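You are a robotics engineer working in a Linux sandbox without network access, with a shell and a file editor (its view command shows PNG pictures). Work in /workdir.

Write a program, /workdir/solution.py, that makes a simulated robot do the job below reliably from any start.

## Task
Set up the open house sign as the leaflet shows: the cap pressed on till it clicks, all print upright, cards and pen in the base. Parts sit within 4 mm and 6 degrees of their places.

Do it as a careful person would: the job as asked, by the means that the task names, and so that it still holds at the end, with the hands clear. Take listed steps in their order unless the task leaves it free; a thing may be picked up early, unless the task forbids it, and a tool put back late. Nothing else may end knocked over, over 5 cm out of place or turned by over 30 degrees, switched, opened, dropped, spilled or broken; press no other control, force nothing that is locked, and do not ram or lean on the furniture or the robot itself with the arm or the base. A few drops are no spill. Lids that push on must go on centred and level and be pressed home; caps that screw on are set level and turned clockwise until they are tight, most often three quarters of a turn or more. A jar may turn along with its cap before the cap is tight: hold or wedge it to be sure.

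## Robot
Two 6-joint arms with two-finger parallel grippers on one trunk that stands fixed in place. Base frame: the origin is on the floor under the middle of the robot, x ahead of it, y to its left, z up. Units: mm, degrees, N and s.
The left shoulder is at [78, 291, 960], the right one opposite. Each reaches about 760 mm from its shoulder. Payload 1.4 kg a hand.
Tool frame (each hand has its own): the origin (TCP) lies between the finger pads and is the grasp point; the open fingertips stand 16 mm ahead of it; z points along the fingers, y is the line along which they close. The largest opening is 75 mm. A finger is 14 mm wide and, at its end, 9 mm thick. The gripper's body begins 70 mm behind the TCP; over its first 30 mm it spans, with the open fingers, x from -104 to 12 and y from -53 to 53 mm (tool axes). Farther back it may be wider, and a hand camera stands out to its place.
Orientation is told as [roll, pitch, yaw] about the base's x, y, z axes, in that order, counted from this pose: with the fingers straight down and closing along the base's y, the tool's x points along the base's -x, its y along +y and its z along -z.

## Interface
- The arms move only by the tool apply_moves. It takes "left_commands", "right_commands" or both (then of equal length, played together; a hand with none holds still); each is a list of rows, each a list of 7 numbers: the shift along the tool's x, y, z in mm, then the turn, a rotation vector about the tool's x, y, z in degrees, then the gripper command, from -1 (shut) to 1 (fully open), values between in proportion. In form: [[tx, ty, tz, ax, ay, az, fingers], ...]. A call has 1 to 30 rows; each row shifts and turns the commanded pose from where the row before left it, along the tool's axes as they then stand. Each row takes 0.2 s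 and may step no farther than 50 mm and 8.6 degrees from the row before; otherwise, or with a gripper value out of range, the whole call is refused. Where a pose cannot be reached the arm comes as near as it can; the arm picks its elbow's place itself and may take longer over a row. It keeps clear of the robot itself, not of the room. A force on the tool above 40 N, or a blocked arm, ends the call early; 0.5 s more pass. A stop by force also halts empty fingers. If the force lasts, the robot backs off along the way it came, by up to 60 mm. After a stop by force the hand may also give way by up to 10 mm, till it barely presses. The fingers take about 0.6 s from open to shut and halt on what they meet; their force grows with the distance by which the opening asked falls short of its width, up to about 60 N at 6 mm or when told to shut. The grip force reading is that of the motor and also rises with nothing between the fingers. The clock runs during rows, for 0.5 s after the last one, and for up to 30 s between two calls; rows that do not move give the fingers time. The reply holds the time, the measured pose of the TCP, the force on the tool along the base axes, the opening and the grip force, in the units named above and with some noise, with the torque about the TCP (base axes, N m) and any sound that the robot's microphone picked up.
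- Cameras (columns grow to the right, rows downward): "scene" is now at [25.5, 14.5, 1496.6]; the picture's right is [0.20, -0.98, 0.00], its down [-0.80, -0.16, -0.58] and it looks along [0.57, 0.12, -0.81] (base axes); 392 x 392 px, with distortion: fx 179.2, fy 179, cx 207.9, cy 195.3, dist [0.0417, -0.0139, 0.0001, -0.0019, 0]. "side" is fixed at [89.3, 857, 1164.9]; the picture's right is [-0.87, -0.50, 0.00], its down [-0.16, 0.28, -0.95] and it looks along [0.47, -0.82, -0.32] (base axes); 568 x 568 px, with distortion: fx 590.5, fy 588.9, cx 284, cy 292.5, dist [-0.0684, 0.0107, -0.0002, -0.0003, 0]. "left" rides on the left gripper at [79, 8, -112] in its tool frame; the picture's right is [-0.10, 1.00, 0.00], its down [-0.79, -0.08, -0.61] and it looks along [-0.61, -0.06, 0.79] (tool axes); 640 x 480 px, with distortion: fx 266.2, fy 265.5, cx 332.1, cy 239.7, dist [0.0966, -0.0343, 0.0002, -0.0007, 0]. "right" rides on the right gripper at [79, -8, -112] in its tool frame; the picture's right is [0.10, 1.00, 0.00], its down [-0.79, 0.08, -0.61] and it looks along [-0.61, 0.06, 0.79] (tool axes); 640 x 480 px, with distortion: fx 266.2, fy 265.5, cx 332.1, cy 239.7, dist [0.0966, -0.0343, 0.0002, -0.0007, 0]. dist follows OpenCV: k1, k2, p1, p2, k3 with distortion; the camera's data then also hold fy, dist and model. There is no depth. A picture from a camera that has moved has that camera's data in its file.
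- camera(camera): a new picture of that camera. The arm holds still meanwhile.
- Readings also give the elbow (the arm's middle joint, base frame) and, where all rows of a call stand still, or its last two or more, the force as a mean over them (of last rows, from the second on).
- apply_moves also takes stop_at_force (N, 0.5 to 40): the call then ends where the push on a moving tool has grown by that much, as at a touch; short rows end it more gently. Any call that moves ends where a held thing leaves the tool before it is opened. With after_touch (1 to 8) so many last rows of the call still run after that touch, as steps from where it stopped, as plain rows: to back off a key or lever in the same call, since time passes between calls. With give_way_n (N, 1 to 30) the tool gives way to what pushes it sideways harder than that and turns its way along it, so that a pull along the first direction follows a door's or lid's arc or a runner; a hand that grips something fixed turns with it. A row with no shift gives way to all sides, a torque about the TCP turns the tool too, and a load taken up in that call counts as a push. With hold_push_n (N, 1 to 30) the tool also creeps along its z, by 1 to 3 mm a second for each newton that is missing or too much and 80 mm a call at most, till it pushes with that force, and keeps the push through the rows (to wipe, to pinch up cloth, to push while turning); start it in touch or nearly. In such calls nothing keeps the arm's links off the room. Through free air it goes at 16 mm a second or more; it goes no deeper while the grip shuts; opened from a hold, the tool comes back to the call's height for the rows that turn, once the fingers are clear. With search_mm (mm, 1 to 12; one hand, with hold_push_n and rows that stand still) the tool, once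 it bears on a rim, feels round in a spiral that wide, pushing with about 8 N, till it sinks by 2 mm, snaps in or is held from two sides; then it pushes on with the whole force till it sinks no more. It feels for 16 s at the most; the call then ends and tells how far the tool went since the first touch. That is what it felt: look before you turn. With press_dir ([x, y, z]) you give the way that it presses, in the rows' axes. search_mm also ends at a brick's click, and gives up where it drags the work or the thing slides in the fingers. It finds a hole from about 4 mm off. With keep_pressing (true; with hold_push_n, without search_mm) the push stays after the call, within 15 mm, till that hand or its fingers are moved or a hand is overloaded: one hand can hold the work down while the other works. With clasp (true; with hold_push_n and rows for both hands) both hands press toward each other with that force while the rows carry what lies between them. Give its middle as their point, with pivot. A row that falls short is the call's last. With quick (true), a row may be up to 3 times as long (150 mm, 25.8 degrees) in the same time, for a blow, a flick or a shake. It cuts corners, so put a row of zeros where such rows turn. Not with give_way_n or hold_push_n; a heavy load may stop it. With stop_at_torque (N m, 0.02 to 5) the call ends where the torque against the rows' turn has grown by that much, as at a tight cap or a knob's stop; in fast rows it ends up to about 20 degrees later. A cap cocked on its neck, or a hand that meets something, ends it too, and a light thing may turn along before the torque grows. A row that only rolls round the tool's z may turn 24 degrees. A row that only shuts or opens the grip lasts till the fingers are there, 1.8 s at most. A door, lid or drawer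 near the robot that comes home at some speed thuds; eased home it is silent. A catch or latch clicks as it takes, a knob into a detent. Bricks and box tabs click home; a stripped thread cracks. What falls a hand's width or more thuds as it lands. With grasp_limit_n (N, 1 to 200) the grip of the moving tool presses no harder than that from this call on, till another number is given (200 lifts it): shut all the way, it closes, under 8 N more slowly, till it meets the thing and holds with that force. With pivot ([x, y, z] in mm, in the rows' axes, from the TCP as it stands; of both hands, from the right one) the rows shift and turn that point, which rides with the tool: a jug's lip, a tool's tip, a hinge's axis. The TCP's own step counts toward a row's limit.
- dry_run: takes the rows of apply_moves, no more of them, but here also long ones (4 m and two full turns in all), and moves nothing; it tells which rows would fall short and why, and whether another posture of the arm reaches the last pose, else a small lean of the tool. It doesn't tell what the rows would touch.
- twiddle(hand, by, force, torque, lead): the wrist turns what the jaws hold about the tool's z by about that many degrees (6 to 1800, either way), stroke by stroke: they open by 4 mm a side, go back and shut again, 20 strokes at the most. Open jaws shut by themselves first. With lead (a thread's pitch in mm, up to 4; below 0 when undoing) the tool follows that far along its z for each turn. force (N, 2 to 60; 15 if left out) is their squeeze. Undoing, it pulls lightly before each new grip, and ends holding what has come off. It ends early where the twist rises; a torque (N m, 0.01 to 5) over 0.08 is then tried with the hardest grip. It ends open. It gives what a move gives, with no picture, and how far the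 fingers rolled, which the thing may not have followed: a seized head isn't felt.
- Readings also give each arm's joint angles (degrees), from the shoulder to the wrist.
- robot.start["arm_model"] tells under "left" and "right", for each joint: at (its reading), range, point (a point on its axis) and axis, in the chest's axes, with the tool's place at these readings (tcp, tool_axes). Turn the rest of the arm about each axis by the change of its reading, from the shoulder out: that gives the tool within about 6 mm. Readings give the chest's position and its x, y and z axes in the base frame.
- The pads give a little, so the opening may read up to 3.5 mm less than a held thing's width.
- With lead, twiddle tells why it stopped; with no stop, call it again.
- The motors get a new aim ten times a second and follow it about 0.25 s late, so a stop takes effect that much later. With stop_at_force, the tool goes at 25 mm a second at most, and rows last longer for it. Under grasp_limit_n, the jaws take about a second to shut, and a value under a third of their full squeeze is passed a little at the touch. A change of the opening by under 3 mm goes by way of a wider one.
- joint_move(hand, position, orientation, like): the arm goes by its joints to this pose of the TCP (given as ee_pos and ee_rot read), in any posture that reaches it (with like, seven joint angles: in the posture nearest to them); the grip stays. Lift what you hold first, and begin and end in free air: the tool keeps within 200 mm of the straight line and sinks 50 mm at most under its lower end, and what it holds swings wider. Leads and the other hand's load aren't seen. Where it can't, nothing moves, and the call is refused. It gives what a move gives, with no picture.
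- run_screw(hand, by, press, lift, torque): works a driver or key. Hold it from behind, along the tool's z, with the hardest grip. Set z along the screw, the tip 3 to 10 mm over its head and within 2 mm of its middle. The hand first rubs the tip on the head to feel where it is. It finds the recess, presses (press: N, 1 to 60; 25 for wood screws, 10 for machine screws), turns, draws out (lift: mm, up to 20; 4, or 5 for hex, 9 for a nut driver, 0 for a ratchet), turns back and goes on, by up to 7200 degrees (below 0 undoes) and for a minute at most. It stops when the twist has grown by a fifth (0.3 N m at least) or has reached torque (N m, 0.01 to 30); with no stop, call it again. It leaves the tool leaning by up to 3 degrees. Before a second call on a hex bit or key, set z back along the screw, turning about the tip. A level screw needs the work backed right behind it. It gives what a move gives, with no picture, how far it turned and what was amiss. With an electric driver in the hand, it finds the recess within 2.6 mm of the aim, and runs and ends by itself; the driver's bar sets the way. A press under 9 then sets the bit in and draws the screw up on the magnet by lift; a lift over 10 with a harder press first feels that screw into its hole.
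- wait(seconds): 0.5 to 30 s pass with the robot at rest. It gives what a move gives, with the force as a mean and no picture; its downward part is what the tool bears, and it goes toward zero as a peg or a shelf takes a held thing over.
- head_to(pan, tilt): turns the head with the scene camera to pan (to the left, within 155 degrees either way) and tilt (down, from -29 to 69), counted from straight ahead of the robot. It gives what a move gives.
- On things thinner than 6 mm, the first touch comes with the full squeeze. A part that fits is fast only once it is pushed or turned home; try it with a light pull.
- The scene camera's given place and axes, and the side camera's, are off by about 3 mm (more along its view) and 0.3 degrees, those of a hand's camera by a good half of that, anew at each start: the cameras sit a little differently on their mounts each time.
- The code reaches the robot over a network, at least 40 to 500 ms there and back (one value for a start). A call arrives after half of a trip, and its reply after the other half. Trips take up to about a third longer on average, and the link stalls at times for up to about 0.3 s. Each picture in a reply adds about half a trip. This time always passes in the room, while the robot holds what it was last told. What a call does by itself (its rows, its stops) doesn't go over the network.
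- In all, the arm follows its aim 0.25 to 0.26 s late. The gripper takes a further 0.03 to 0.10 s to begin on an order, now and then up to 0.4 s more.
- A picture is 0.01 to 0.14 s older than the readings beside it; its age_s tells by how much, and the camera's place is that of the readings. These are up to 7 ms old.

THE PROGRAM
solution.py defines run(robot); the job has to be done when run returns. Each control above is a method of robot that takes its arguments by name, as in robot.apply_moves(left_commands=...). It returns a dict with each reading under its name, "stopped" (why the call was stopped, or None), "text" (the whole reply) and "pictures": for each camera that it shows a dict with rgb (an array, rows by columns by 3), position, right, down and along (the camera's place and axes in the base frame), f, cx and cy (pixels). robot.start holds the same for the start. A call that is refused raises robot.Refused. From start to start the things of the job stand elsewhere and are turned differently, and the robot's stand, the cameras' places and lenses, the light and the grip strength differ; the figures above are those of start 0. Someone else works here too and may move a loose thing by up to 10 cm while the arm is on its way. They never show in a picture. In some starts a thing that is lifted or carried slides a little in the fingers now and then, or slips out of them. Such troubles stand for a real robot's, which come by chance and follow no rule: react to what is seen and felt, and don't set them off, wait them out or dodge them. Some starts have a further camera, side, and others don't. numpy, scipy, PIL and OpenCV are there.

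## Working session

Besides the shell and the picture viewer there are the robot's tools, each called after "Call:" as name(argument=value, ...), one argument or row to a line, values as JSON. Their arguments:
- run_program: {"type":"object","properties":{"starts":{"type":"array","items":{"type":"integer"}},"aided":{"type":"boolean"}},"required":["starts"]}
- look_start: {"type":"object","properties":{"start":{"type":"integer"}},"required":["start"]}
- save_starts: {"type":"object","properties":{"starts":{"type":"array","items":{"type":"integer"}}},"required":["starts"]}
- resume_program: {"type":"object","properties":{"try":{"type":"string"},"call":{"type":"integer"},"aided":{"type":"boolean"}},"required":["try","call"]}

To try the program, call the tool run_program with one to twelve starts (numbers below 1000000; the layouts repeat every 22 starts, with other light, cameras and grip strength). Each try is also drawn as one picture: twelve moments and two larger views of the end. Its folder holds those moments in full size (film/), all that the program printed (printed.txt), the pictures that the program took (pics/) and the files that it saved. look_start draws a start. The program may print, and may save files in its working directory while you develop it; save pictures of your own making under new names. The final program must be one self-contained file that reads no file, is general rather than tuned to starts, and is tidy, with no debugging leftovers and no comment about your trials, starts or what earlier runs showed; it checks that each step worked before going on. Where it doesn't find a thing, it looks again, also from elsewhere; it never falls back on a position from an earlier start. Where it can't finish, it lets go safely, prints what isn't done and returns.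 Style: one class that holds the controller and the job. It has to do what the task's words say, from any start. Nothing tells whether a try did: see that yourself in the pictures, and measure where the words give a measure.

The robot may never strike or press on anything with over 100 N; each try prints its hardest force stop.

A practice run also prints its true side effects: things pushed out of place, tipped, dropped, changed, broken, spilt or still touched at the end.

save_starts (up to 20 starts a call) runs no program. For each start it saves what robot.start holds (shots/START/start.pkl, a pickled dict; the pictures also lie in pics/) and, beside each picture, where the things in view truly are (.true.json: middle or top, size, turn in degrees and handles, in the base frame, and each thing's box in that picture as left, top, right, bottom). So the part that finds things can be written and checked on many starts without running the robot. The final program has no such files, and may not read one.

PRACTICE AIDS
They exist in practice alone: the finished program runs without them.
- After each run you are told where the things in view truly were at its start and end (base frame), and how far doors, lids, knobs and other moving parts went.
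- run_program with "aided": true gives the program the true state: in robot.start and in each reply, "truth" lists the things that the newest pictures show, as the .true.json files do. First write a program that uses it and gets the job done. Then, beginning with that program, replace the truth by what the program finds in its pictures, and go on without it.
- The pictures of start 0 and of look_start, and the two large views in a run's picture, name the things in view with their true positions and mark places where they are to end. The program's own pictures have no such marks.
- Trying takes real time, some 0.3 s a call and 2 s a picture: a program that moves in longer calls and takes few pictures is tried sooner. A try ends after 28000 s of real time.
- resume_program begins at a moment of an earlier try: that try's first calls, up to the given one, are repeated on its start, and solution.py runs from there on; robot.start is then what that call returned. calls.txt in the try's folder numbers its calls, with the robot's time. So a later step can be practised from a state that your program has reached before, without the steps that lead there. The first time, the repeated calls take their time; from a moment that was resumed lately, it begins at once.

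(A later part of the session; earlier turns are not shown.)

```bash
cd /workdir; sed -n 1,270p src/e_class.py
```

```text
class Setback(Exception):
    """A step did not work out."""


class SignSetter:
    def __init__(self, robot):
        self.robot = robot
        self.rng = np.random.default_rng(1)
        self.q, self.aim, self.width = {}, {}, {}
        self.opening = dict.fromkeys(HANDS, OPEN)
        self.trail = {hand: np.array([[0, -.2, -.2, 0, 0, 0]] * 2) for hand in HANDS}
        self.pose, self.held_by = {}, {}
        self.table_colours, self.cameras = {}, {}
        self.sign, self.clicked = ['base'], False
        self.keep_out, self.clutter = np.vstack([SURROUNDINGS, UNSEEN]), []
        self.start_filter()
        self.read(robot.start)
        for hand in HANDS:
            self.register(hand, robot.start['pictures'][hand])

    # ------------------------------------------------------------ the estimate

    def start_filter(self):
        """The state holds the errors of each arm and camera, and a small twist for each thing."""
        bend = np.radians([[0] * 6, [.03, .05, .05, .3, .15, .15], [.12, 0, 0, .03, .17, .12]])
        bend_spread = np.radians([[2] * 6, [.02, .03, .03, .15, .12, .1], [.05] * 6])
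        self.wobble = spread(.4, .1)
        priors = {('scene', 'lens'): (0, spread((3, 3, 5), .35))}
        for hand in HANDS:
            priors.update({(hand, 'joints'): (bend.ravel(), bend_spread.ravel()), (hand, 'stand'): (0, spread(9, .8)),
                           (hand, 'tool'): (0, spread(1, .4)), (hand, 'wobble'): (0, self.wobble),
                           (hand, 'lens'): (0, spread((1.2, 1.2, 2), .2))})
        priors.update({name: (0, np.zeros(6)) for name in SHAPES})
        ends = np.cumsum([len(sigma) for _, sigma in priors.values()])
        self.slot = {key: slice(end - len(priors[key][1]), end) for key, end in zip(priors, ends)}
        self.state = np.concatenate([mean + 0 * sigma for mean, sigma in priors.values()])
        self.covariance = np.diag(np.concatenate([sigma ** 2 for _, sigma in priors.values()]))

    def error(self, *key):
        return self.state[self.slot[key]]

    def mounts(self, hand):
        """The errors before and after the arm's joints, as poses."""
        return (shift(SHOULDER[hand]) @ motion(self.error(hand, 'stand')) @ shift(-SHOULDER[hand]),
                motion(self.error(hand, 'tool') + self.error(hand, 'wobble')))

    def loads(self, hand, q, lag):
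        """What bends the joints beyond their readings: a constant, the torque and the play."""
        tool, points, axes = chain(hand, q)
        weight = gravity_torque(points, axes, tool)
        play = -np.clip(lag / (FRICTION[0] + FRICTION[1] * abs(weight)), -1, 1)
        return np.stack(np.broadcast_arrays(1, weight - STIFFNESS * np.radians(lag), play), -2)

    def bend(self, hand, q, lag):
        return np.degrees((self.loads(hand, q, lag) * self.error(hand, 'joints').reshape(3, 6)).sum(-2))

    def lag(self, hand):
        return self.aim[hand] - self.q[hand]

    def true_chain(self, hand, q=None):
        """Like chain, for where the arm truly is at these readings or at the present ones."""
        q = self.q[hand] if q is None else q
        stand, mount = self.mounts(hand)
        tool, points, axes = chain(hand, q + self.bend(hand, self.q[hand], self.lag(hand)))
        return stand @ tool @ mount, carry(stand, points), axes @ stand[:3, :3].T

    def tool(self, hand):
        return self.true_chain(hand)[0]

    def joints_for(self, hand, tools, exact=False):
        """Readings that put the tool truly at these poses, and the room left to the joints' limits."""
        stand, mount = self.mounts(hand)
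        bent, stretch = solve_joints(hand, inverse(stand) @ tools @ inverse(mount))
        q = bent - self.bend(hand, self.q[hand], self.lag(hand))
        if exact:
            q = bent - self.bend(hand, q, self.lag(hand))
        return q, np.minimum(np.minimum(q - LIMITS[:, 0], LIMITS[:, 1] - q).min(-1), stretch / 2)

    def where(self, name):
        return self.tool(self.held_by[name]) @ self.pose[name] if name in self.held_by else self.pose[name]

    def things(self, *but):
        return {name: self.where(name) for name in self.pose if name not in but}

    def load_of(self, hand):
        return next((name for name, holder in self.held_by.items() if holder == hand), None)

    def sensitivity(self, hand, key, pose):
        """The twist, in the base frame, per state of the thing at pose that rides on this hand, if any."""
        rates = np.zeros((6, len(self.state)))
        rates[:, self.slot[key]] = adjoint(pose)
        if hand in HANDS:
            tool, points, axes = self.true_chain(hand)
            screws = np.vstack([np.cross(points, axes).T, axes.T])
            rates[:, self.slot[hand, 'joints']] = np.hstack([screws * load for load in
                                                             self.loads(hand, self.q[hand], self.lag(hand))])
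            rates[:, self.slot[hand, 'stand']] = adjoint(shift(SHOULDER[hand]))
            rates[:, self.slot[hand, 'tool']] = rates[:, self.slot[hand, 'wobble']] = adjoint(tool)
        return rates

    def loosen(self, names, about, sigma):
        """These things may have moved as one, by so much in the axes of the pose about."""
        root = np.zeros((len(self.state), 6))
        for name in names:
            root[self.slot[name]] = adjoint(inverse(self.where(name)) @ about) * sigma
        self.covariance += root @ root.T

    def middle(self, name):
        return shift(carry(self.where(name), SHAPES[name].centre))

    def put(self, name, pose, sigma, hand=None):
        """Starts afresh on a thing: on the table, or at this pose in a hand."""
        self.pose[name] = pose
        self.held_by.pop(name, None)
        if hand:
            self.held_by[name] = hand
        self.covariance[self.slot[name]] = self.covariance[:, self.slot[name]] = 0
        self.loosen([name], self.tool(hand) @ shift(8 * Z) if hand else self.middle(name), sigma)

    def relabel(self, name, symmetry):
        """Takes another of a symmetric part's frames for its own."""
        slot, change = self.slot[name], adjoint(inverse(symmetry))
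        self.pose[name] = self.pose[name] @ symmetry
        self.covariance[slot] = change @ self.covariance[slot]
        self.covariance[:, slot] = self.covariance[:, slot] @ change.T

    def doubt(self, name, other, point):
        """The covariance of the twist, about the point, between two things."""
        own, theirs = [self.sensitivity(self.held_by.get(each), each, self.where(each)) for each in (name, other)]
        rates = adjoint(shift(-point)) @ (own - theirs)
        return rates @ self.covariance @ rates.T

    def read(self, reply):
        """Takes in the readings; the tool's pose refines the rounded joint angles."""
        self.reply = reply
        self.clicked |= any(sound in str(reply.get('heard')) for sound in ('snap', 'click'))
        for hand in HANDS:
            q = np.delete(reply[hand + '_joint angles'], 2)
            tool = chain(hand, q)[0]
            told = Rotation.from_euler('xyz', reply[hand + '_ee_rot'], degrees=True).as_matrix() @ FINGERS_DOWN
            miss = np.r_[reply[hand + '_ee_pos'] - tool[:3, 3], Rotation.from_matrix(told @ tool[:3, :3].T).as_rotvec()]
            noise = spread(.06, .03)
            rates = np.radians(jacobian(hand, q, tool[:3, 3])) / noise[:, None]
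            q = q + np.linalg.solve(rates.T @ rates + np.eye(6) / .03 ** 2, rates.T @ (miss / noise))
            self.adopt(hand, q, self.aim.get(hand, q), reply[hand + '_gripper_width'])

    def adopt(self, hand, q, aim, width):
        """Takes these for the arm's readings; the farther it has moved, the less is known of its wobble."""
        kept, slot = np.exp(-np.linalg.norm(q - self.q.get(hand, q)) / 30), self.slot[hand, 'wobble']
        self.state[slot] *= kept
        self.covariance[slot] *= kept
        self.covariance[:, slot] *= kept
        self.covariance[slot, slot] += np.diag(self.wobble ** 2) * (1 - kept ** 2)
        self.q[hand], self.aim[hand], self.width[hand] = q, aim, width

    def readings(self):
        return [(hand, self.q[hand], self.aim[hand], self.width[hand]) for hand in HANDS]

    def replay(self, pictures):
        """Goes through the pictures with the readings as they were for each."""
        now = self.readings()
        for picture in pictures + [None]:
            for reading in picture['readings'] if picture else now:
                self.adopt(*reading)
            if picture:
                yield picture

    # ------------------------------------------------------------ seeing

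    def register(self, camera, picture):
        """Notes where the picture's camera sits, and the arms' readings."""
        told = frame(np.array(picture['position']), picture['along'], picture['right'])
        mount = inverse(chain(camera, self.q[camera])[0]) @ told if camera in HANDS else told
        self.cameras[camera] = dict(picture, camera=camera, mount=mount, readings=self.readings())
        return self.cameras[camera]

    def snap(self, camera):
        return develop(self.register(camera, self.robot.camera(camera=camera)['pictures'][camera]))

    def lens(self, picture):
        camera = picture['camera']
        mount = picture['mount'] @ motion(self.error(camera, 'lens'))
        return self.tool(camera) @ mount if camera in HANDS else mount

    def blinds(self, *but, **tools):
        """All the solids that can hide something, with the tools where they are or are said to be."""
        hands = [placed(hand_solids(self.width[hand]), tools.get(hand, self.tool(hand))) for hand in HANDS]
        return np.vstack(hands + [placed(SHAPES[name].solids, pose) for name, pose in self.things(*but).items()])

    def seen_rates(self, picture, name):
        """The twist of a thing, in its own frame and as the picture's camera sees it, per state."""
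        camera, pose = picture['camera'], self.where(name)
        return adjoint(inverse(pose)) @ (self.sensitivity(self.held_by.get(name), name, pose)
                                         - self.sensitivity(camera, (camera, 'lens'), self.lens(picture)))

    def correct(self, rates, information, evidence):
        cross = self.covariance @ rates.T
        gain = cross @ np.linalg.inv(np.eye(6) + information @ rates @ cross)
        self.state += gain @ evidence
        self.covariance -= gain @ information @ cross.T
        self.covariance = (self.covariance + self.covariance.T) / 2
        for each in self.pose:
            self.pose[each] = self.pose[each] @ motion(self.state[self.slot[each]])
            self.state[self.slot[each]] = 0

    def track(self, picture, name):
        """Fits one thing and corrects the estimate by it. Returns the fit's quality, 0 if it is out of view."""
        lens, pose, rates = self.lens(picture), self.where(name), self.seen_rates(picture, name)
        blinds, about = self.blinds(name), adjoint(inverse(pose) @ self.middle(name))
        for slack, needed in ((spread(.01, .01), GOOD_FIT), (spread(2, 1.2), GOOD_FIT + .1)):
            prior = rates @ self.covariance @ rates.T + about * slack ** 2 @ about.T
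            fit = align(picture, lens, SHAPES[name], pose, prior, blinds, self.rng)
            if fit is None:
                return 0
            if fit.quality > needed:
                self.loosen([name], self.middle(name), slack)
                self.correct(rates, fit.information, fit.evidence)
                return fit.quality
        return min(fit.quality, GOOD_FIT)

    def look(self, camera, *last):
        """Takes a picture and tracks the parts in it, those named last. Returns it, with each fit's quality."""
        picture = self.snap(camera)
        names = [name for name in GRASPS if name in self.pose and name not in last] + list(last)
        picture['quality'] = {name: self.track(picture, name) for name in names}
        return picture

    def sees(self, camera, *names):
        """Looks, and tells whether the last thing named is where it is thought to be."""
        return self.look(camera, *names)['quality'][names[-1]] > GOOD_FIT

    def prepare(self, pictures, *but):
        """Notes for each picture its camera's pose, its colours and what the known things hide in it."""
        for picture in self.replay(pictures):
            lens = picture['lens'] = self.lens(picture)
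            rows, columns = picture['rgb'].shape[:2]
            grid = np.stack(np.meshgrid(np.arange(2, columns, 4), np.arange(2, rows, 4)), -1)
            lines = sight_lines(picture, lens, grid)
            floor = lens[:3, 3] + lines * ((TABLE - 8 - lens[2, 3]) / np.minimum(lines[:, 2:], -.05))
            picture['solids'] = self.blinds(*but)
            for key, solids in (('hands', self.blinds(*self.pose)), ('known', picture['solids'])):
                known = hidden(lens[:3, 3], floor, solids)
                picture[key] = cv2.resize(np.uint8(known).reshape(grid.shape[:2]), (columns, rows)) > 0
            if 'maps' not in picture:
                bare = (abs(floor[:, 0] - 440) < 150) & (abs(floor[:, 1] - 130) < 330) & ~known
                bare &= picture['rgb'][2::4, 2::4].max(2).ravel() < 250
                colours = self.table_colours.setdefault(picture['camera'], [])
                colours += list(picture['colour'][2::4, 2::4].reshape(-1, 3)[bare][::5])
                picture['maps'] = colour_maps(picture, np.median(colours or picture['colour'].reshape(-1, 3), 0))

    @staticmethod
    def stand_under(name, pose, rest):
        """The stand that a part in this rest sits in, if any, with its pose."""
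        return {STANDS[name][0]: pose @ STANDS[name][1]} if name in STANDS and rest is AS_LAID_OUT[name] else {}

    def search(self, name, pictures, rests):
        """The best match in the prepared pictures for a thing that lies in one of the rests, and the best elsewhere."""
        model = SHAPES[name]
        candidates = [c for rest in rests for c in likely_poses(
            pictures, model, rest, FACING.get(name, 180) if rest is AS_LAID_OUT[name] else 180, self.rng)]
        candidates = sorted(candidates, key=lambda c: -c.score)[:6]
        for c in candidates:
            fits, stand = [], self.stand_under(name, c.pose, c.rest)
            for picture in sorted(pictures, key=lambda p: -colour_score([p], model, c.pose[None])[0])[:4]:
                root = adjoint(inverse(c.pose) @ shift(carry(c.pose, model.centre))) * spread((4, 4, 2), (1, 1, 3))
                solids = np.vstack([picture['solids']] + [placed(SHAPES[key].solids, at) for key, at in stand.items()])
                fit = align(picture, picture['lens'], model, c.pose, root @ root.T, solids, self.rng)
                fits += [fit] if fit else []
            counts = np.array([min(fit.count, 80) for fit in fits])
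            merits = counts * np.array([fit.quality for fit in fits]) ** 2
```

```bash
cd /workdir; sed -n 270,521p src/e_class.py
```

```text
            merits = counts * np.array([fit.quality for fit in fits]) ** 2
            if fits:
                c.pose = fits[merits.argmax()].pose
                c.score = max(c.score, colour_score(pictures, model, c.pose[None])[0])
            c.score *= merits.sum() / (counts.sum() + 12)
        self.note_find(name, candidates)
        candidates.sort(key=lambda c: -c.score)
        reach = np.linalg.norm(np.ptp(model.corners, axis=0)) / 2
        elsewhere = [c for c in candidates if apart(c.pose, candidates[0].pose, model.centre)[0] > reach]
        return candidates[0], (elsewhere + [Record(score=0, pose=candidates[0].pose)])[0]

    def calibrate(self, camera, pictures):
        """Finds the base in this camera's pictures alone and ties the camera to it. Returns whether it did."""
        self.prepare(pictures, 'base')
        matches = sorted(((self.search('base', [picture], [UPRIGHT])[0], picture) for picture in pictures),
                         key=lambda match: -match[0].score)
        self.note_track(camera, [m[0].score for m in matches])
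        if not matches or matches[0][0].score < FOUND / 2:
            return False
        match, picture = matches[0]
        if 'base' not in self.pose:
            self.put('base', level('base', match.pose, shift(TABLE * Z)), spread((40, 40, .2), (.05, .05, 5)))
        for picture in self.replay([picture]):
            seen = inverse(self.pose['base']) @ self.lens(picture) @ inverse(picture['lens']) @ match.pose
            if seen[0, 0] < .95 or np.linalg.norm(seen[:3, 3]) > 90:
                return False
            information = np.diag(spread(4, 2) ** -2)
            self.correct(self.seen_rates(picture, 'base'), information, information @ twist_of(seen))
        self.note_track('b', [self.track(picture, 'base') for picture in self.replay([picture for _, picture in matches])])
        return True

    def accept(self, name, match, pictures):
        """Starts to track a thing that was found."""
        pose = level(name, match.pose, shift(TABLE * Z) @ match.rest)
        stand = self.stand_under(name, pose, match.rest)
        self.put(name, pose, spread((1, 1, .8), (1.5, 1.5, 1)) if stand or name == 'leaflet' else spread(.3, .2))
        for key in stand:
            self.put(key, stand[key], 0)
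        self.loosen([name, *stand], self.middle(name), spread((4, 4, 0), (0, 0, 2)))
        self.note_track(name, [self.track(picture, name) for picture in self.replay(pictures)])
        if name == 'cards':
            self.prepare(pictures, name)
            if not logo_on_top(pictures, self.pose[name]):
                self.relabel(name, shift(51 * Z) @ turn(Y, 180))

    def note_track(self, name, qualities):
        pass

    def note_find(self, name, candidates):
        pass

    # ------------------------------------------------------------ moving

    def take_over(self, hand):
        """Makes the commanded pose known by commanding the present one."""
        q = self.aim[hand] = self.q[hand]
        tool = chain(hand, q)[0]
        rot = Rotation.from_matrix(tool[:3, :3] @ FINGERS_DOWN).as_euler('xyz', degrees=True)
        self.read(self.robot.joint_move(hand=hand, position=tool[:3, 3].tolist(), orientation=rot.tolist(),
                                        like=np.insert(q, 2, 0).tolist()))

    def send(self, hand, aims, **options):
        """Commands these joint angles, one row each or more where a step is too long. False if stopped."""
        steps = [self.aim[hand]]
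        for aim in np.clip(aims, LIMITS[:, 0] + .3, LIMITS[:, 1] - .3):
            mm, degrees = apart(chain(hand, steps[-1])[0], chain(hand, aim)[0])
            steps += list(np.linspace(steps[-1], aim, int(max(mm / 42, degrees / 7.2)) + 2)[1:])
        tools = chain(hand, np.array(steps))[0]
        rows = [(twist_of(step) / spread(1, 1)).tolist() + [2 * self.opening[hand] / OPEN - 1]
                for step in inverse(tools[:-1]) @ tools[1:]]
        for first in range(0, len(rows), 30):
            self.aim[hand] = steps[min(first + 30, len(rows))]
            self.read(self.robot.apply_moves(**{hand + '_commands': rows[first:first + 30]}, **options))
            if self.reply['stopped'] or 'short' in self.reply['text']:
                self.take_over(hand)
                return False
        return True

    def weight_aim(self, hand, q):
        """The degrees of aim that bear the weight of what the hand holds."""
        name = self.load_of(hand)
        if name is None:
            return 0 * q
        tool, points, axes = chain(hand, q)
        lever = carry(tool @ self.pose[name], SHAPES[name].centre)[..., None, :] - points
        return np.degrees((np.cross(lever, Z) * axes).sum(-1) * WEIGHT[name] / 1000 / STIFFNESS)

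    def band(self, hand, q):
        """How far the joints lag behind their aim as they slide backwards, and forwards."""
        tool, points, axes = chain(hand, q)
        width = FRICTION[0] + FRICTION[1] * abs(gravity_torque(points, axes, tool))
        return self.trail[hand] + self.weight_aim(hand, q) + (-width, width)

    def follow(self, hand, path, learn=True, extra=0):
        """Leads the joints along the path, aiming ahead by their friction. False if stopped."""
        start = anchor = self.q[hand]
        low, high = self.band(hand, start)
        side, aims = np.clip((self.lag(hand) - low) / (high - low), 0, 1), []
        for q in path:
            moving = abs(q - anchor) > .1
            side, anchor = np.where(moving, q > anchor, side), np.where(moving, q, anchor)
            low, high = self.band(hand, q)
            aims.append(q + low + side * (high - low) + extra)
        if not self.send(hand, aims + aims[-1:] * 2):
            return False
        if learn:
            surprise = np.clip(path[-1] - self.q[hand], -.8, .8) * (np.ptp(np.vstack([start, path]), axis=0) > 1)
            self.trail[hand] += surprise * (.04 + .08 * np.array([1 - side, side]))
        return True

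    def drive(self, hand, path, **options):
        if not self.follow(hand, path, **options):
            raise Setback(self.reply['stopped'])

    def glide(self, hand, goal):
        """Goes straight in joint space, starting and ending gently."""
        start = self.q[hand]
        mm, degrees = apart(chain(hand, start)[0], chain(hand, goal)[0])
        pace = .7 if self.load_of(hand) else 1.
        rows = int(max(mm / 28, degrees / 5, abs(goal - start).max() / 5) / pace) + 2
        share = np.interp(np.arange(1, rows + 1) / rows, (0, .2, .8, 1), (0, .12, .88, 1))
        self.drive(hand, start + (goal - start) * share[:, None])

    def line(self, hand, goal, step=8.):
        """Joint angles along the straight way of the tool to the goal."""
        start = self.tool(hand)
        way = twist_of(inverse(start) @ goal)
        rows = int(max(np.linalg.norm(way[:3]) / step, np.degrees(np.linalg.norm(way[3:])) / 2.5)) + 1
        path, room = self.joints_for(hand, np.array([start @ motion(way * (i + 1) / rows) for i in range(rows)]), True)
        if room.min() < -.5:
            raise Setback('the way is out of reach')
        return path

    def slide(self, hand, goal, step=8., **options):
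        self.drive(hand, self.line(hand, goal, step), **options)

    def miss(self, hand, goal, point, tolerance):
        """The twist about a point of the tool's frame that leads to the goal, and the weights to judge it by.

        The tolerance is a pose for its axes and the twist that counts as one along each of them.
        """
        tool, (about, sigma) = self.tool(hand), tolerance
        weights = np.kron(np.eye(2), about[:3, :3].T) / sigma[:, None]
        return weights @ np.r_[carry(goal, point) - carry(tool, point), twist_of(goal @ inverse(tool))[3:]], weights

    def nudge(self, hand, goal, point, tolerance, away):
        """One stroke towards the goal, by only those joints that promise the least error in spite of their jerks.

        A joint whose step is too short to free it first draws back, in the direction away.
        """
        q, (miss, weights) = self.q[hand], self.miss(hand, goal, point, tolerance)
        rates = np.radians(jacobian(hand, q + self.bend(hand, q, self.lag(hand)), carry(self.tool(hand), point)))
        subsets = np.array(list(itertools.product((0, 1), repeat=6)))[1:]
        partial = weights @ rates * subsets[:, None, :]
        steps = np.linalg.solve(np.swapaxes(partial, 1, 2) @ partial + .01 * np.eye(6), (miss @ partial)[..., None])[..., 0]
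        best = (((miss - np.einsum('sij,sj->si', partial, steps)) ** 2).sum(1) + ((partial * JERK) ** 2).sum((1, 2))).argmin()
        step, band = steps[best], self.band(hand, q)
        stuck = np.maximum(np.where(step > 0, self.lag(hand) - band[1], band[0] - self.lag(hand)), 0)
        short = (subsets[best] > 0) & (abs(step) < .4 + stuck)
        back = q + short * (step + .8 * np.where(away @ rates[:3] < 0, -1, 1))
        self.drive(hand, [back] * 2 * int(short.any()) + list(np.linspace(back, q + step, 4)[1:]), learn=False)

    def settle(self, hand, goal, point, tolerance, away):
        """Nudges the tool till it is within the tolerance, which widens as the strokes go by."""
        for leeway in np.linspace(.9, 1.9, 12):
            if np.linalg.norm(self.miss(hand, goal, point, tolerance)[0]) < leeway:
                break
            self.nudge(hand, goal, point, tolerance, away)

    def grip(self, hand, opening, **options):
        self.opening[hand] = opening
        self.send(hand, [self.aim[hand]] * 3, **options)

    # ------------------------------------------------------------ keeping clear

    def gap(self, centres, radii, things):
        """The least distance of each set of balls from the table, the room and these things; clutter may be brushed."""
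        nearest = np.minimum(centres[..., 2] - TABLE, box_distance(centres, self.keep_out))
        for name, pose in things.items():
            nearest = np.minimum(nearest, box_distance(carry(inverse(pose), centres), SHAPES[name].boxes))
        return np.minimum(nearest - radii, np.maximum(box_distance(centres, self.clutter) - radii, 3)).min(-1)

    def body(self, hand, q):
        """Centres and radii of the balls of arm and hand."""
        tool, points, _ = self.true_chain(hand, q)
        (fist, fist_radii), (arm, arm_radii) = placed_balls(tool, max(self.opening[hand], self.width[hand])), arm_balls(points)
        return np.concatenate([fist, arm], -2), np.r_[fist_radii, arm_radii], tool

    def clearance(self, hand, q, others=None):
        """The least distance of the arm and its load, at joint angles q, from everything else."""
        centres, radii, tool = self.body(hand, q)
        load = self.load_of(hand)
        if load:
            points = carry(tool @ self.pose[load], SHAPES[load].points)
            centres, radii = np.concatenate([centres, points], -2), np.r_[radii, np.zeros(points.shape[-2])]
        nearest = self.gap(centres, radii, self.things(load))
        for other_q in [self.q[OTHER[hand]]] if others is None else others:
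            theirs, their_radii, _ = self.body(OTHER[hand], other_q)
            squares = (centres ** 2).sum(-1)[..., None] + (theirs ** 2).sum(-1) - 2 * centres @ theirs.T
            nearest = np.minimum(nearest, (np.sqrt(squares.clip(0)) - radii[:, None] - their_radii).min((-1, -2)))
        return nearest

    def route(self, hand, goal):
        """Joint angles to pass on a free way to the goal, or None."""
        start = self.q[hand]
        ends = self.clearance(hand, np.array([start, goal]))
        if ends[1] < -3:
            return None

        def free(a, b):
            q = np.linspace(a, b, int(abs(b - a) @ SWEEP / 2) + 3)
            near = [min(end, 25) - 2 + (.5 + max(-end, 0) / 4) * abs(q - at) @ SWEEP
                    for end, at in zip(ends, (start, goal))]
            return (self.clearance(hand, q) > np.minimum(np.minimum(*near), 22)).all()

        if free(start, goal):
            return [goal]
        for scatter in (8, 18, 35):
            vias = start + (goal - start) * self.rng.uniform(-.1, 1.1, (400, 1))
            vias += self.rng.normal(size=(400, 6)) * scatter * (.7, 1, 1, 1.5, 1, .5)
            vias = np.clip(vias, LIMITS[:, 0] + (4, 4, 30, 4, 4, 4), LIMITS[:, 1] - 4)
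            vias = vias[self.clearance(hand, vias) > 25]
            vias = vias[np.argsort(np.linalg.norm(vias - start, axis=1) + np.linalg.norm(vias - goal, axis=1))][:60]
            firsts = []
            for via in vias:
                if free(start, via):
                    if free(via, goal):
                        return [via, goal]
                    firsts.append(via)
            lasts = [via for via in vias if free(via, goal)] if firsts else []
            for a, b in itertools.product(firsts[:6], lasts[:6]):
                if free(a, b):
                    return [a, b, goal]
        return None

    def travel(self, hand, goal):
        """Goes to these joint angles by a free way; the other hand makes room if it has to."""
        way = self.route(hand, goal)
        if way is None and not self.load_of(OTHER[hand]) and self.park(OTHER[hand]):
            way = self.route(hand, goal)
        if way is None:
            raise Setback('no free way')
        for q in way:
            self.glide(hand, q)

    def park(self, hand):
        """Takes the hand aside. Returns whether it moved."""
        way = None if abs(self.q[hand] - PARKED).max() < 5 else self.route(hand, PARKED)
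        for q in way or []:
            self.glide(hand, q)
        return way is not None
```

```bash
cd /workdir; cat src/f_plan.py src/g_work.py
```

```text
    # ------------------------------------------------------------ planning

    def effort(self, hand, tools, openings, things):
        """What each series of tool poses costs; infinitely much if one is out of reach or touches something."""
        q, room = self.joints_for(hand, tools)
        room, cost = room.min(-1), np.full(tools.shape[:-3], np.inf)
        reached = np.flatnonzero(room > 3)
        for some in np.array_split(reached, len(reached) // 500 + 1) if len(reached) else []:
            some = np.unravel_index(some, cost.shape)
            centres, radii = arm_balls(chain(hand, q[some])[1])
            width = np.broadcast_to(openings, cost.shape)[some][:, None]
            gap = np.minimum(self.gap(*placed_balls(tools[some], width), things), self.gap(centres, radii + 8, things)).min(-1)
            swing = np.sin(np.radians(q[some][..., 4])).min(-1)
            cost[some] = np.where(gap > 1, 10 / room[some] + 4 / gap.clip(1) + .5 / swing, np.inf)
        return cost

    def handling(self, name, hand, poses, grips, way_out, things, among=True):
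        """The cost of each grasp for a part at each pose that leaves or arrives along way_out."""
        grasps = GRASPS[name]
        among = np.broadcast_to(among, len(grips))
        tools = poses[:, None] @ grips[among]
        series = np.stack([tools, tools @ shift(-40 * Z), shift(way_out) @ tools], -3)
        cost = np.full((len(poses), len(grips)), np.inf)
        cost[:, among] = self.effort(hand, series, grasps.opening[among], things)
        return cost

    def grips(self, name):
        """The part's grasps as poses of the tool; the one in use is given as it truly is."""
        grips = GRASPS[name].grip.copy()
        if name in self.held_by:
            grips[self.grasp] = inverse(self.pose[name])
        return grips

    def picking(self, name, things):
        """For each hand, the cost of picking the part up with each grasp."""
        grasps, others = GRASPS[name], {key: pose for key, pose in things.items() if key != name}
        return {hand: grasps.cost + self.handling(name, hand, things[name][None], grasps.reach, 45 * Z, others)[0]
                for hand in HANDS}

    def joining(self, name, things):
        """For each hand, the cost of putting the part in its place, by symmetric turn and grasp."""
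        join, others = JOINS[name], {key: pose for key, pose in things.items() if key != name}
        way_out = things[join.on][:3, :3] @ join.out * (join.depth + 20)
        return {hand: self.handling(name, hand, things[join.on] @ join.let_go @ join.turns, self.grips(name), way_out, others)
                for hand in HANDS}

    def mark_area(self):
        """The part of the table that is known to be usable: where the job's own things lie."""
        corners = np.vstack([carry(pose, SHAPES[name].corners) for name, pose in self.things('leaflet').items()])[:, :2]
        self.area = corners.min(0), corners.max(0)

    def free_places(self, name, rests, count, things, turns=(0, 360)):
        """Random poses on the table, among the job's parts, that keep clear of all things."""
        spots = self.rng.uniform(*self.area, (40 * count, 2))
        poses = shift(np.c_[spots, np.full(len(spots), TABLE)]) @ turn(Z, self.rng.uniform(*turns, len(spots)))
        poses = poses @ np.array(rests)[self.rng.integers(0, len(rests), len(spots))]
        points = carry(poses, SHAPES[name].points)
        free = ((points[..., :2] > self.area[0]) & (points[..., :2] < self.area[1])).all((1, 2))
        for other, pose in things.items():
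            if other != name:
                free[free] = box_distance(carry(inverse(pose), points[free]), SHAPES[other].boxes).min(1) > 20
        return poses[free][:count]

    def both_hold(self, name):
        """For each two grasps of a part, what it costs for both hands to hold it so at once."""
        grasps = GRASPS[name]
        centres, radii = placed_balls(self.grips(name), grasps.opening)
        gaps = np.array([(np.linalg.norm(own[:, None] - centres[:, None], axis=-1) - radii[:, None] - radii).min((1, 2))
                         for own in centres])
        return np.where(gaps > 5, 8 / gaps.clip(5), np.inf)

    def first_move(self, name, starts, ends):
        """The cheapest way from a start to an end, each a cost by hand and grasp.

        Returns the hand and grasp to start with and how that hand passes the part on: None if it goes
        straight to the end, else the pose of the part and the other hand's grasp, or None for the table.
        """
        grasps, grips, things = GRASPS[name], self.grips(name), self.things(name)
        worth, moves = dict(ends), {hand: [None] * len(grasps.grip) for hand in HANDS}
        for passes in range(4):
            hand = min(HANDS, key=lambda h: (starts[h] + worth[h]).min())
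            grasp = (starts[hand] + worth[hand]).argmin()
            if np.isfinite(starts[hand][grasp] + worth[hand][grasp]):
                return hand, grasp, moves[hand][grasp]
            if passes == 0:
                air = shift(self.rng.uniform((330, -170, 890), (560, 170, 1080), (500, 3)))
                air[:, :3, :3] = Rotation.random(len(air), random_state=self.rng).as_matrix()
                if name == 'panel':
                    air[:, :3, :3] = turn(Z, self.rng.uniform(0, 360, len(air)))[:, :3, :3]
                air = air @ shift(-SHAPES[name].centre)
                air = air[self.gap(carry(air, SHAPES[name].points), 0, things) > 40]
                table = self.free_places(name, RESTS[name][:1], 150 * (name in ('cap', 'arm', 'post')), things)
                both = self.both_hold(name)
            known = {h: np.isfinite(worth[h]) for h in HANDS}
            wanted = {h: np.isfinite(starts[h]) if passes == 0 else ~known[h] for h in HANDS}
            taking = {h: self.handling(name, h, air, grips, 0 * Z, things, known[h]) + worth[h] for h in HANDS}
            lifting = np.hstack([self.handling(name, h, table, grips, 45 * Z, things, known[h]) + worth[h]
                                 for h in HANDS]).min(1)
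            for h in HANDS:
                giving = self.handling(name, h, air, grips, 0 * Z, things, wanted[h])
                laying = self.handling(name, h, table, grips, 45 * Z, things, wanted[h]) + lifting[:, None]
                worth[h] = worth[h].copy()
                for g in np.flatnonzero(wanted[h] & ~known[h]):
                    total = giving[:, g, None] + taking[OTHER[h]] + both[g] + grasps.cost
                    at, other = np.unravel_index(total.argmin(), total.shape)
                    worth[h][g], moves[h][g] = total[at, other], (air[at], other)
                    if len(table) and laying[:, g].min() < worth[h][g]:
                        worth[h][g], moves[h][g] = laying[:, g].min(), (table[laying[:, g].argmin()], None)
        raise Setback('no way to bring it to its place')

    def outlook(self, base, bound=np.inf):
        """What the whole job would cost with the base at this pose."""
        things, total = dict(self.things(), base=base), 0
        for name, join in JOINS.items():
            picks, joins = self.picking(name, things), self.joining(name, things)
            direct = min((picks[hand] + joins[hand].min(0)).min() for hand in HANDS)
            passed_on = min(min(cost.min() for cost in picks.values()), 20) + min(cost.min() for cost in joins.values()) + 8
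            self.note_outlook(name, direct, passed_on)
            total += min(direct, passed_on)
            if total > bound:
                return np.inf
            things[name] = things[join.on] @ join.seat
        return total

    def note_outlook(self, *a):
        pass

    # ------------------------------------------------------------ watching the work

    def lookouts(self, hand, point, offsets, others=None):
        """Of camera poses at these offsets from the point, those in free reach; the fingers leave the point in view."""
        count = len(offsets)
        ray = np.c_[self.rng.uniform((-.5, -.55), (.5, -.1), (count, 2)), np.ones(count)]
        lenses = frame(point + offsets, -offsets, self.rng.normal(size=(count, 3))) @ inverse(frame(0 * Z, ray, X))
        q, room = self.joints_for(hand, lenses @ inverse(self.cameras[hand]['mount']))
        usable = np.flatnonzero(room > 5)[:700]
        usable = usable[self.clearance(hand, q[usable], others) > 28]
        return lenses[usable], q[usable], abs(q[usable] - self.q[hand]) @ SWEEP

    def go_to_one(self, hand, goals):
        """Goes to the first of these joint angles to which there is a free way. Returns whether there was one."""
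        way = next(filter(None, (self.route(hand, q) for q in goals)), [])
        for via in way:
            self.glide(hand, via)
        return bool(way)

    def overlook(self, hand, point, slant):
        """Takes this hand to where it looks down on a point of the table, from so far beside it. Returns whether it did."""
        offsets = slant + self.rng.normal(size=(12000, 3)) * (70, 70, 45) + 350 * Z
        lenses, q, way = self.lookouts(hand, point, offsets)
        local = carry(inverse(lenses), point)
        cost = (np.linalg.norm(lenses[:, :3, 3] - point - slant - 350 * Z, axis=1) + way / 3
                + 300 * np.linalg.norm(local[:, :2] / local[:, 2:] - (0, -.35), axis=1) + 100 * lenses[:, :3, 1] @ unit(slant))
        return self.go_to_one(hand, q[np.argsort(cost)[:4]])

    def watch(self, hand, name, other, point, others):
        """Takes this free hand to where it best sees how two things lie to each other, clear of the other arm at others."""
        picture, self.opening[hand] = self.cameras[hand], OPEN
        offsets = unit(self.rng.normal(size=(6000, 3))) * np.exp(self.rng.uniform(4.8, 6.1, (6000, 1)))
        offsets[:, 2] = abs(offsets[:, 2])
        lenses, q, way = self.lookouts(hand, point, offsets, others)
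        distance = np.linalg.norm(lenses[:, :3, 3] - point, axis=1)
        firmness, found = np.linalg.inv(self.doubt(name, other, point) + 1e-9 * np.eye(6)), []
        for i in np.argsort(distance + .7 * way + self.rng.uniform(0, 80, len(way)))[:40]:
            noise = 0
            for each in (name, other):
                pose, blinds = self.where(each), self.blinds(each, **{hand: lenses[i] @ inverse(picture['mount'])})
                samples = edge_samples(picture, lenses[i], SHAPES[each], pose, blinds)
                slope = np.einsum('ni,nik->nk', samples.normal, samples.slope) @ adjoint(inverse(pose) @ shift(point))
                noise = noise + np.linalg.inv(slope.T * trust(samples) @ slope + np.diag(spread(30, 30) ** -2))
            found.append((size_of(np.linalg.inv(firmness + np.linalg.inv(noise))) * (1 + way[i] / 1000), i))
        self.go_to_one(hand, [q[i] for _, i in sorted(found)[:4]])

    def may_have_slid(self, name, share=1.):
        hand = self.held_by[name]
        angles = (5, 8, 5) if name == 'panel' else (.7, 5, .7)
        self.loosen([name], self.tool(hand) @ shift(8 * Z), spread((3, .2, 3), angles) * share)

    def may_have_moved(self, name, share=1.):
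        if name in self.held_by:
            self.may_have_slid(name, share)
        elif name in self.sign:
            self.loosen(self.sign, self.middle('base'), spread((2, 2, .1), (.05, .05, 1)) * share)
            self.may_have_rocked(share)
        else:
            self.loosen([name], self.middle(name), spread((4, 4, .2), (.2, .2, 2)) * share)

    def may_have_rocked(self, share=1.):
        """Each part of the sign has some play in its join, and takes along those that it bears."""
        for name in self.sign[1:]:
            borne = [each for each in self.sign if name in lineage(each)]
            about = self.where(name) @ shift(JOINS[name].mouth + 12 * Z * (name != 'panel'))
            self.loosen(borne, about, spread(.2, JOINS[name].play) * share)

    # ------------------------------------------------------------ handling

    def take(self, name, hand, grasp):
        """Grips a part that lies somewhere or is in the other hand, and frees it."""
        grasps, giver = GRASPS[name], self.held_by.get(name)

        def goal(back):
            return self.where(name) @ (grasps.grip if giver else grasps.reach)[grasp] @ shift(-back * Z)

        self.opening[hand] = grasps.opening[grasp]
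        self.travel(hand, self.joints_for(hand, goal(40), True)[0])
        self.may_have_moved(name)
        for back in (20, 0):
            if not self.sees(hand, name):
                raise Setback('it is not where it was')
            if giver:
                self.look(giver, name)
            self.slide(hand, goal(back), 5)
        self.look(hand, name)
        self.settle(hand, goal(0), 12 * Z, (goal(0), spread(2, 5)), -goal(0)[:3, 2])
        seen = twist_of(inverse(goal(0)) @ self.tool(hand))
        self.grip(hand, 0)
        if not -4.5 < self.width[hand] - grasps.width[grasp] < 2.5 or self.width[hand] < .5:
            self.grip(hand, grasps.opening[grasp])
            self.slide(hand, goal(40))
            raise Setback('the grip missed')
        if giver:
            self.grip(giver, grasps.opening[self.grasp])
        self.grasp = grasp
        self.put(name, inverse(grasps.grip[grasp] @ motion(seen * (1, 0, 1, 0, 1, 0))), spread(.5, 1), hand)
        self.may_have_slid(name, .6)
        if giver:
            self.slide(giver, self.tool(giver) @ shift(-40 * Z))
        else:
            self.slide(hand, shift(45 * Z) @ self.tool(hand), 5)
        self.look(hand, name)

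    def release(self, name, pose, sigma):
        """Opens the fingers and draws them back; the part stays at the pose."""
        hand = self.held_by[name]
        self.grip(hand, GRASPS[name].opening[self.grasp])
        self.put(name, pose, sigma)
        self.slide(hand, self.tool(hand) @ shift(-40 * Z), 5)

    def carry_to(self, name, pose):
        hand = self.held_by[name]
        self.travel(hand, self.joints_for(hand, pose @ inverse(self.pose[name]), True)[0])
        self.may_have_slid(name)
        self.look(hand, name)

    def lay(self, name, pose):
        """Sets the held part down on the table."""
        hand = self.held_by[name]
        self.carry_to(name, shift(45 * Z) @ pose)
        for height in (12, -3):
            self.slide(hand, shift(height * Z) @ pose @ inverse(self.pose[name]), 4, learn=False)
        self.release(name, level(name, self.where(name), pose), spread((3, 3, .2), (.05, .05, 2)))
        self.look(hand, name)

    def offset(self, name, pose):
        """Where the part's mouth is, seen from this pose of it in its join: along the way out, and across it."""
        join = JOINS[name]
        miss = carry(inverse(self.where(join.on)) @ self.where(name), join.mouth) - carry(pose, join.mouth)
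        return miss @ join.out, miss - (miss @ join.out) * join.out

    def insert(self, name):
        """Brings the held part over its place, aligns it by sight and pushes it home."""
        hand, join = self.held_by[name], JOINS[name]
        helper = OTHER[hand]
        self.relabel(name, inverse(join.turns[self.joining(name, self.things())[hand][:, self.grasp].argmin()]))

        def pose_at(out):
            return self.where(join.on) @ shift(join.out * out) @ join.let_go

        def tool_at(out):
            return pose_at(out) @ inverse(self.pose[name])

        self.may_have_moved(join.on)
        self.carry_to(name, pose_at(join.depth + 20))
        way = self.joints_for(hand, np.array([tool_at(join.depth + 20), tool_at(0), tool_at(0) @ shift(-40 * Z)]))[0]
        for _ in range(3):
            point = carry(pose_at(join.depth), join.mouth)
            self.watch(helper, name, join.on, point, list(way))
            self.look(helper, join.on, name)
            self.slide(hand, tool_at(join.depth + 7), 5)
            if size_of(self.doubt(name, join.on, point)) < .8:
                break
        for _ in range(4):
            for _ in range(3):
                self.look(hand, join.on, name)
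                self.look(helper, join.on, name)
                target = self.target(name, join.depth + 3)
                if np.linalg.norm(self.miss(hand, *target[:3])[0]) < 1.2:
                    break
                self.settle(hand, *target)
            pushed = self.push_home(name)
            self.may_have_moved(join.on, .5)
            self.may_have_slid(name, .5)
            self.look(hand, join.on, name)
            self.look(helper, join.on, name)
            along, across = self.offset(name, join.let_go)
            if self.clicked or pushed and along < 2.5 and np.linalg.norm(across) < 3.5:
                break
            self.slide(hand, tool_at(join.depth + 7), 4, learn=False)
            self.may_have_moved(join.on, .5)
        else:
            raise Setback('it does not go in')
        self.release(name, self.where(join.on) @ join.seat, spread(1.5, 1.5))
        self.sign.append(name)
        self.may_have_rocked()
        self.look(hand, name)
        self.look(helper, name)

    def target(self, name, out):
        """What nudge needs to bring the held part to so far out from where it is let go."""
        join = JOINS[name]
        parent = self.where(join.on)
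        return (parent @ shift(join.out * out) @ join.let_go @ inverse(self.pose[name]), carry(self.pose[name], join.mouth),
                (parent, join.tolerance), parent[:3, :3] @ join.out)

    def push_home(self, name):
        """Goes in step by step; where the part sticks, pushes harder and shakes it. Returns whether it is home."""
        hand, join = self.held_by[name], JOINS[name]
        force, along, self.clicked = -1, self.offset(name, join.let_go)[0], False
        while force <= join.push:
            goal, mouth, tolerance, out = self.target(name, max(along - 7, -2))
            if force <= 0:
                self.nudge(hand, goal, mouth, tolerance, out)
            else:
                angles = np.arange(20) * np.pi / 4
                circle = np.c_[np.cos(angles), np.sin(angles)] * np.sin(angles / 5)[:, None] * 1.5
                shaken = self.joints_for(hand, shift(circle @ frame(0 * Z, out, X)[:3, :2].T) @ goal, True)[0]
                torque = -force * out @ jacobian(hand, self.q[hand], carry(self.tool(hand), mouth))[:3] / 1000
                self.drive(hand, np.vstack([self.line(hand, goal, 2), shaken]), learn=False,
                           extra=np.degrees(torque / STIFFNESS))
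            self.note_push(name, force)
            before, along = along, self.offset(name, join.let_go)[0]
            if self.clicked or along < 1 and name != 'cap':
                return True
            force = -1 if before - along > 3 else force + (1 if force < 0 else 2)
        return False

    def note_push(self, name, force):
        pass

    def bring(self, name, place=None):
        """Takes a part to its place in the sign, or to a place on the table, by as many grasps as it takes."""
        for _ in range(8):
            holder, things = self.held_by.get(name), self.things(name)
            if place is None:
                ends = {hand: cost.min(0) for hand, cost in self.joining(name, things).items()}
            else:
                ends = {hand: self.handling(name, hand, place[None], self.grips(name), 45 * Z, things)[0] for hand in HANDS}
            if holder:
                starts = {hand: np.full(len(ends[hand]), np.inf) for hand in HANDS}
                starts[holder][self.grasp] = 0
            else:
                starts = self.picking(name, self.things())
            hand, grasp, move = self.first_move(name, starts, ends)
            if not holder:
                self.take(name, hand, grasp)
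            elif move is None:
                return self.insert(name) if place is None else self.lay(name, place)
            elif move[1] is None:
                self.lay(name, move[0])
            else:
                self.carry_to(name, move[0])
                self.take(name, OTHER[hand], move[1])
        raise Setback('too many grasps')
```

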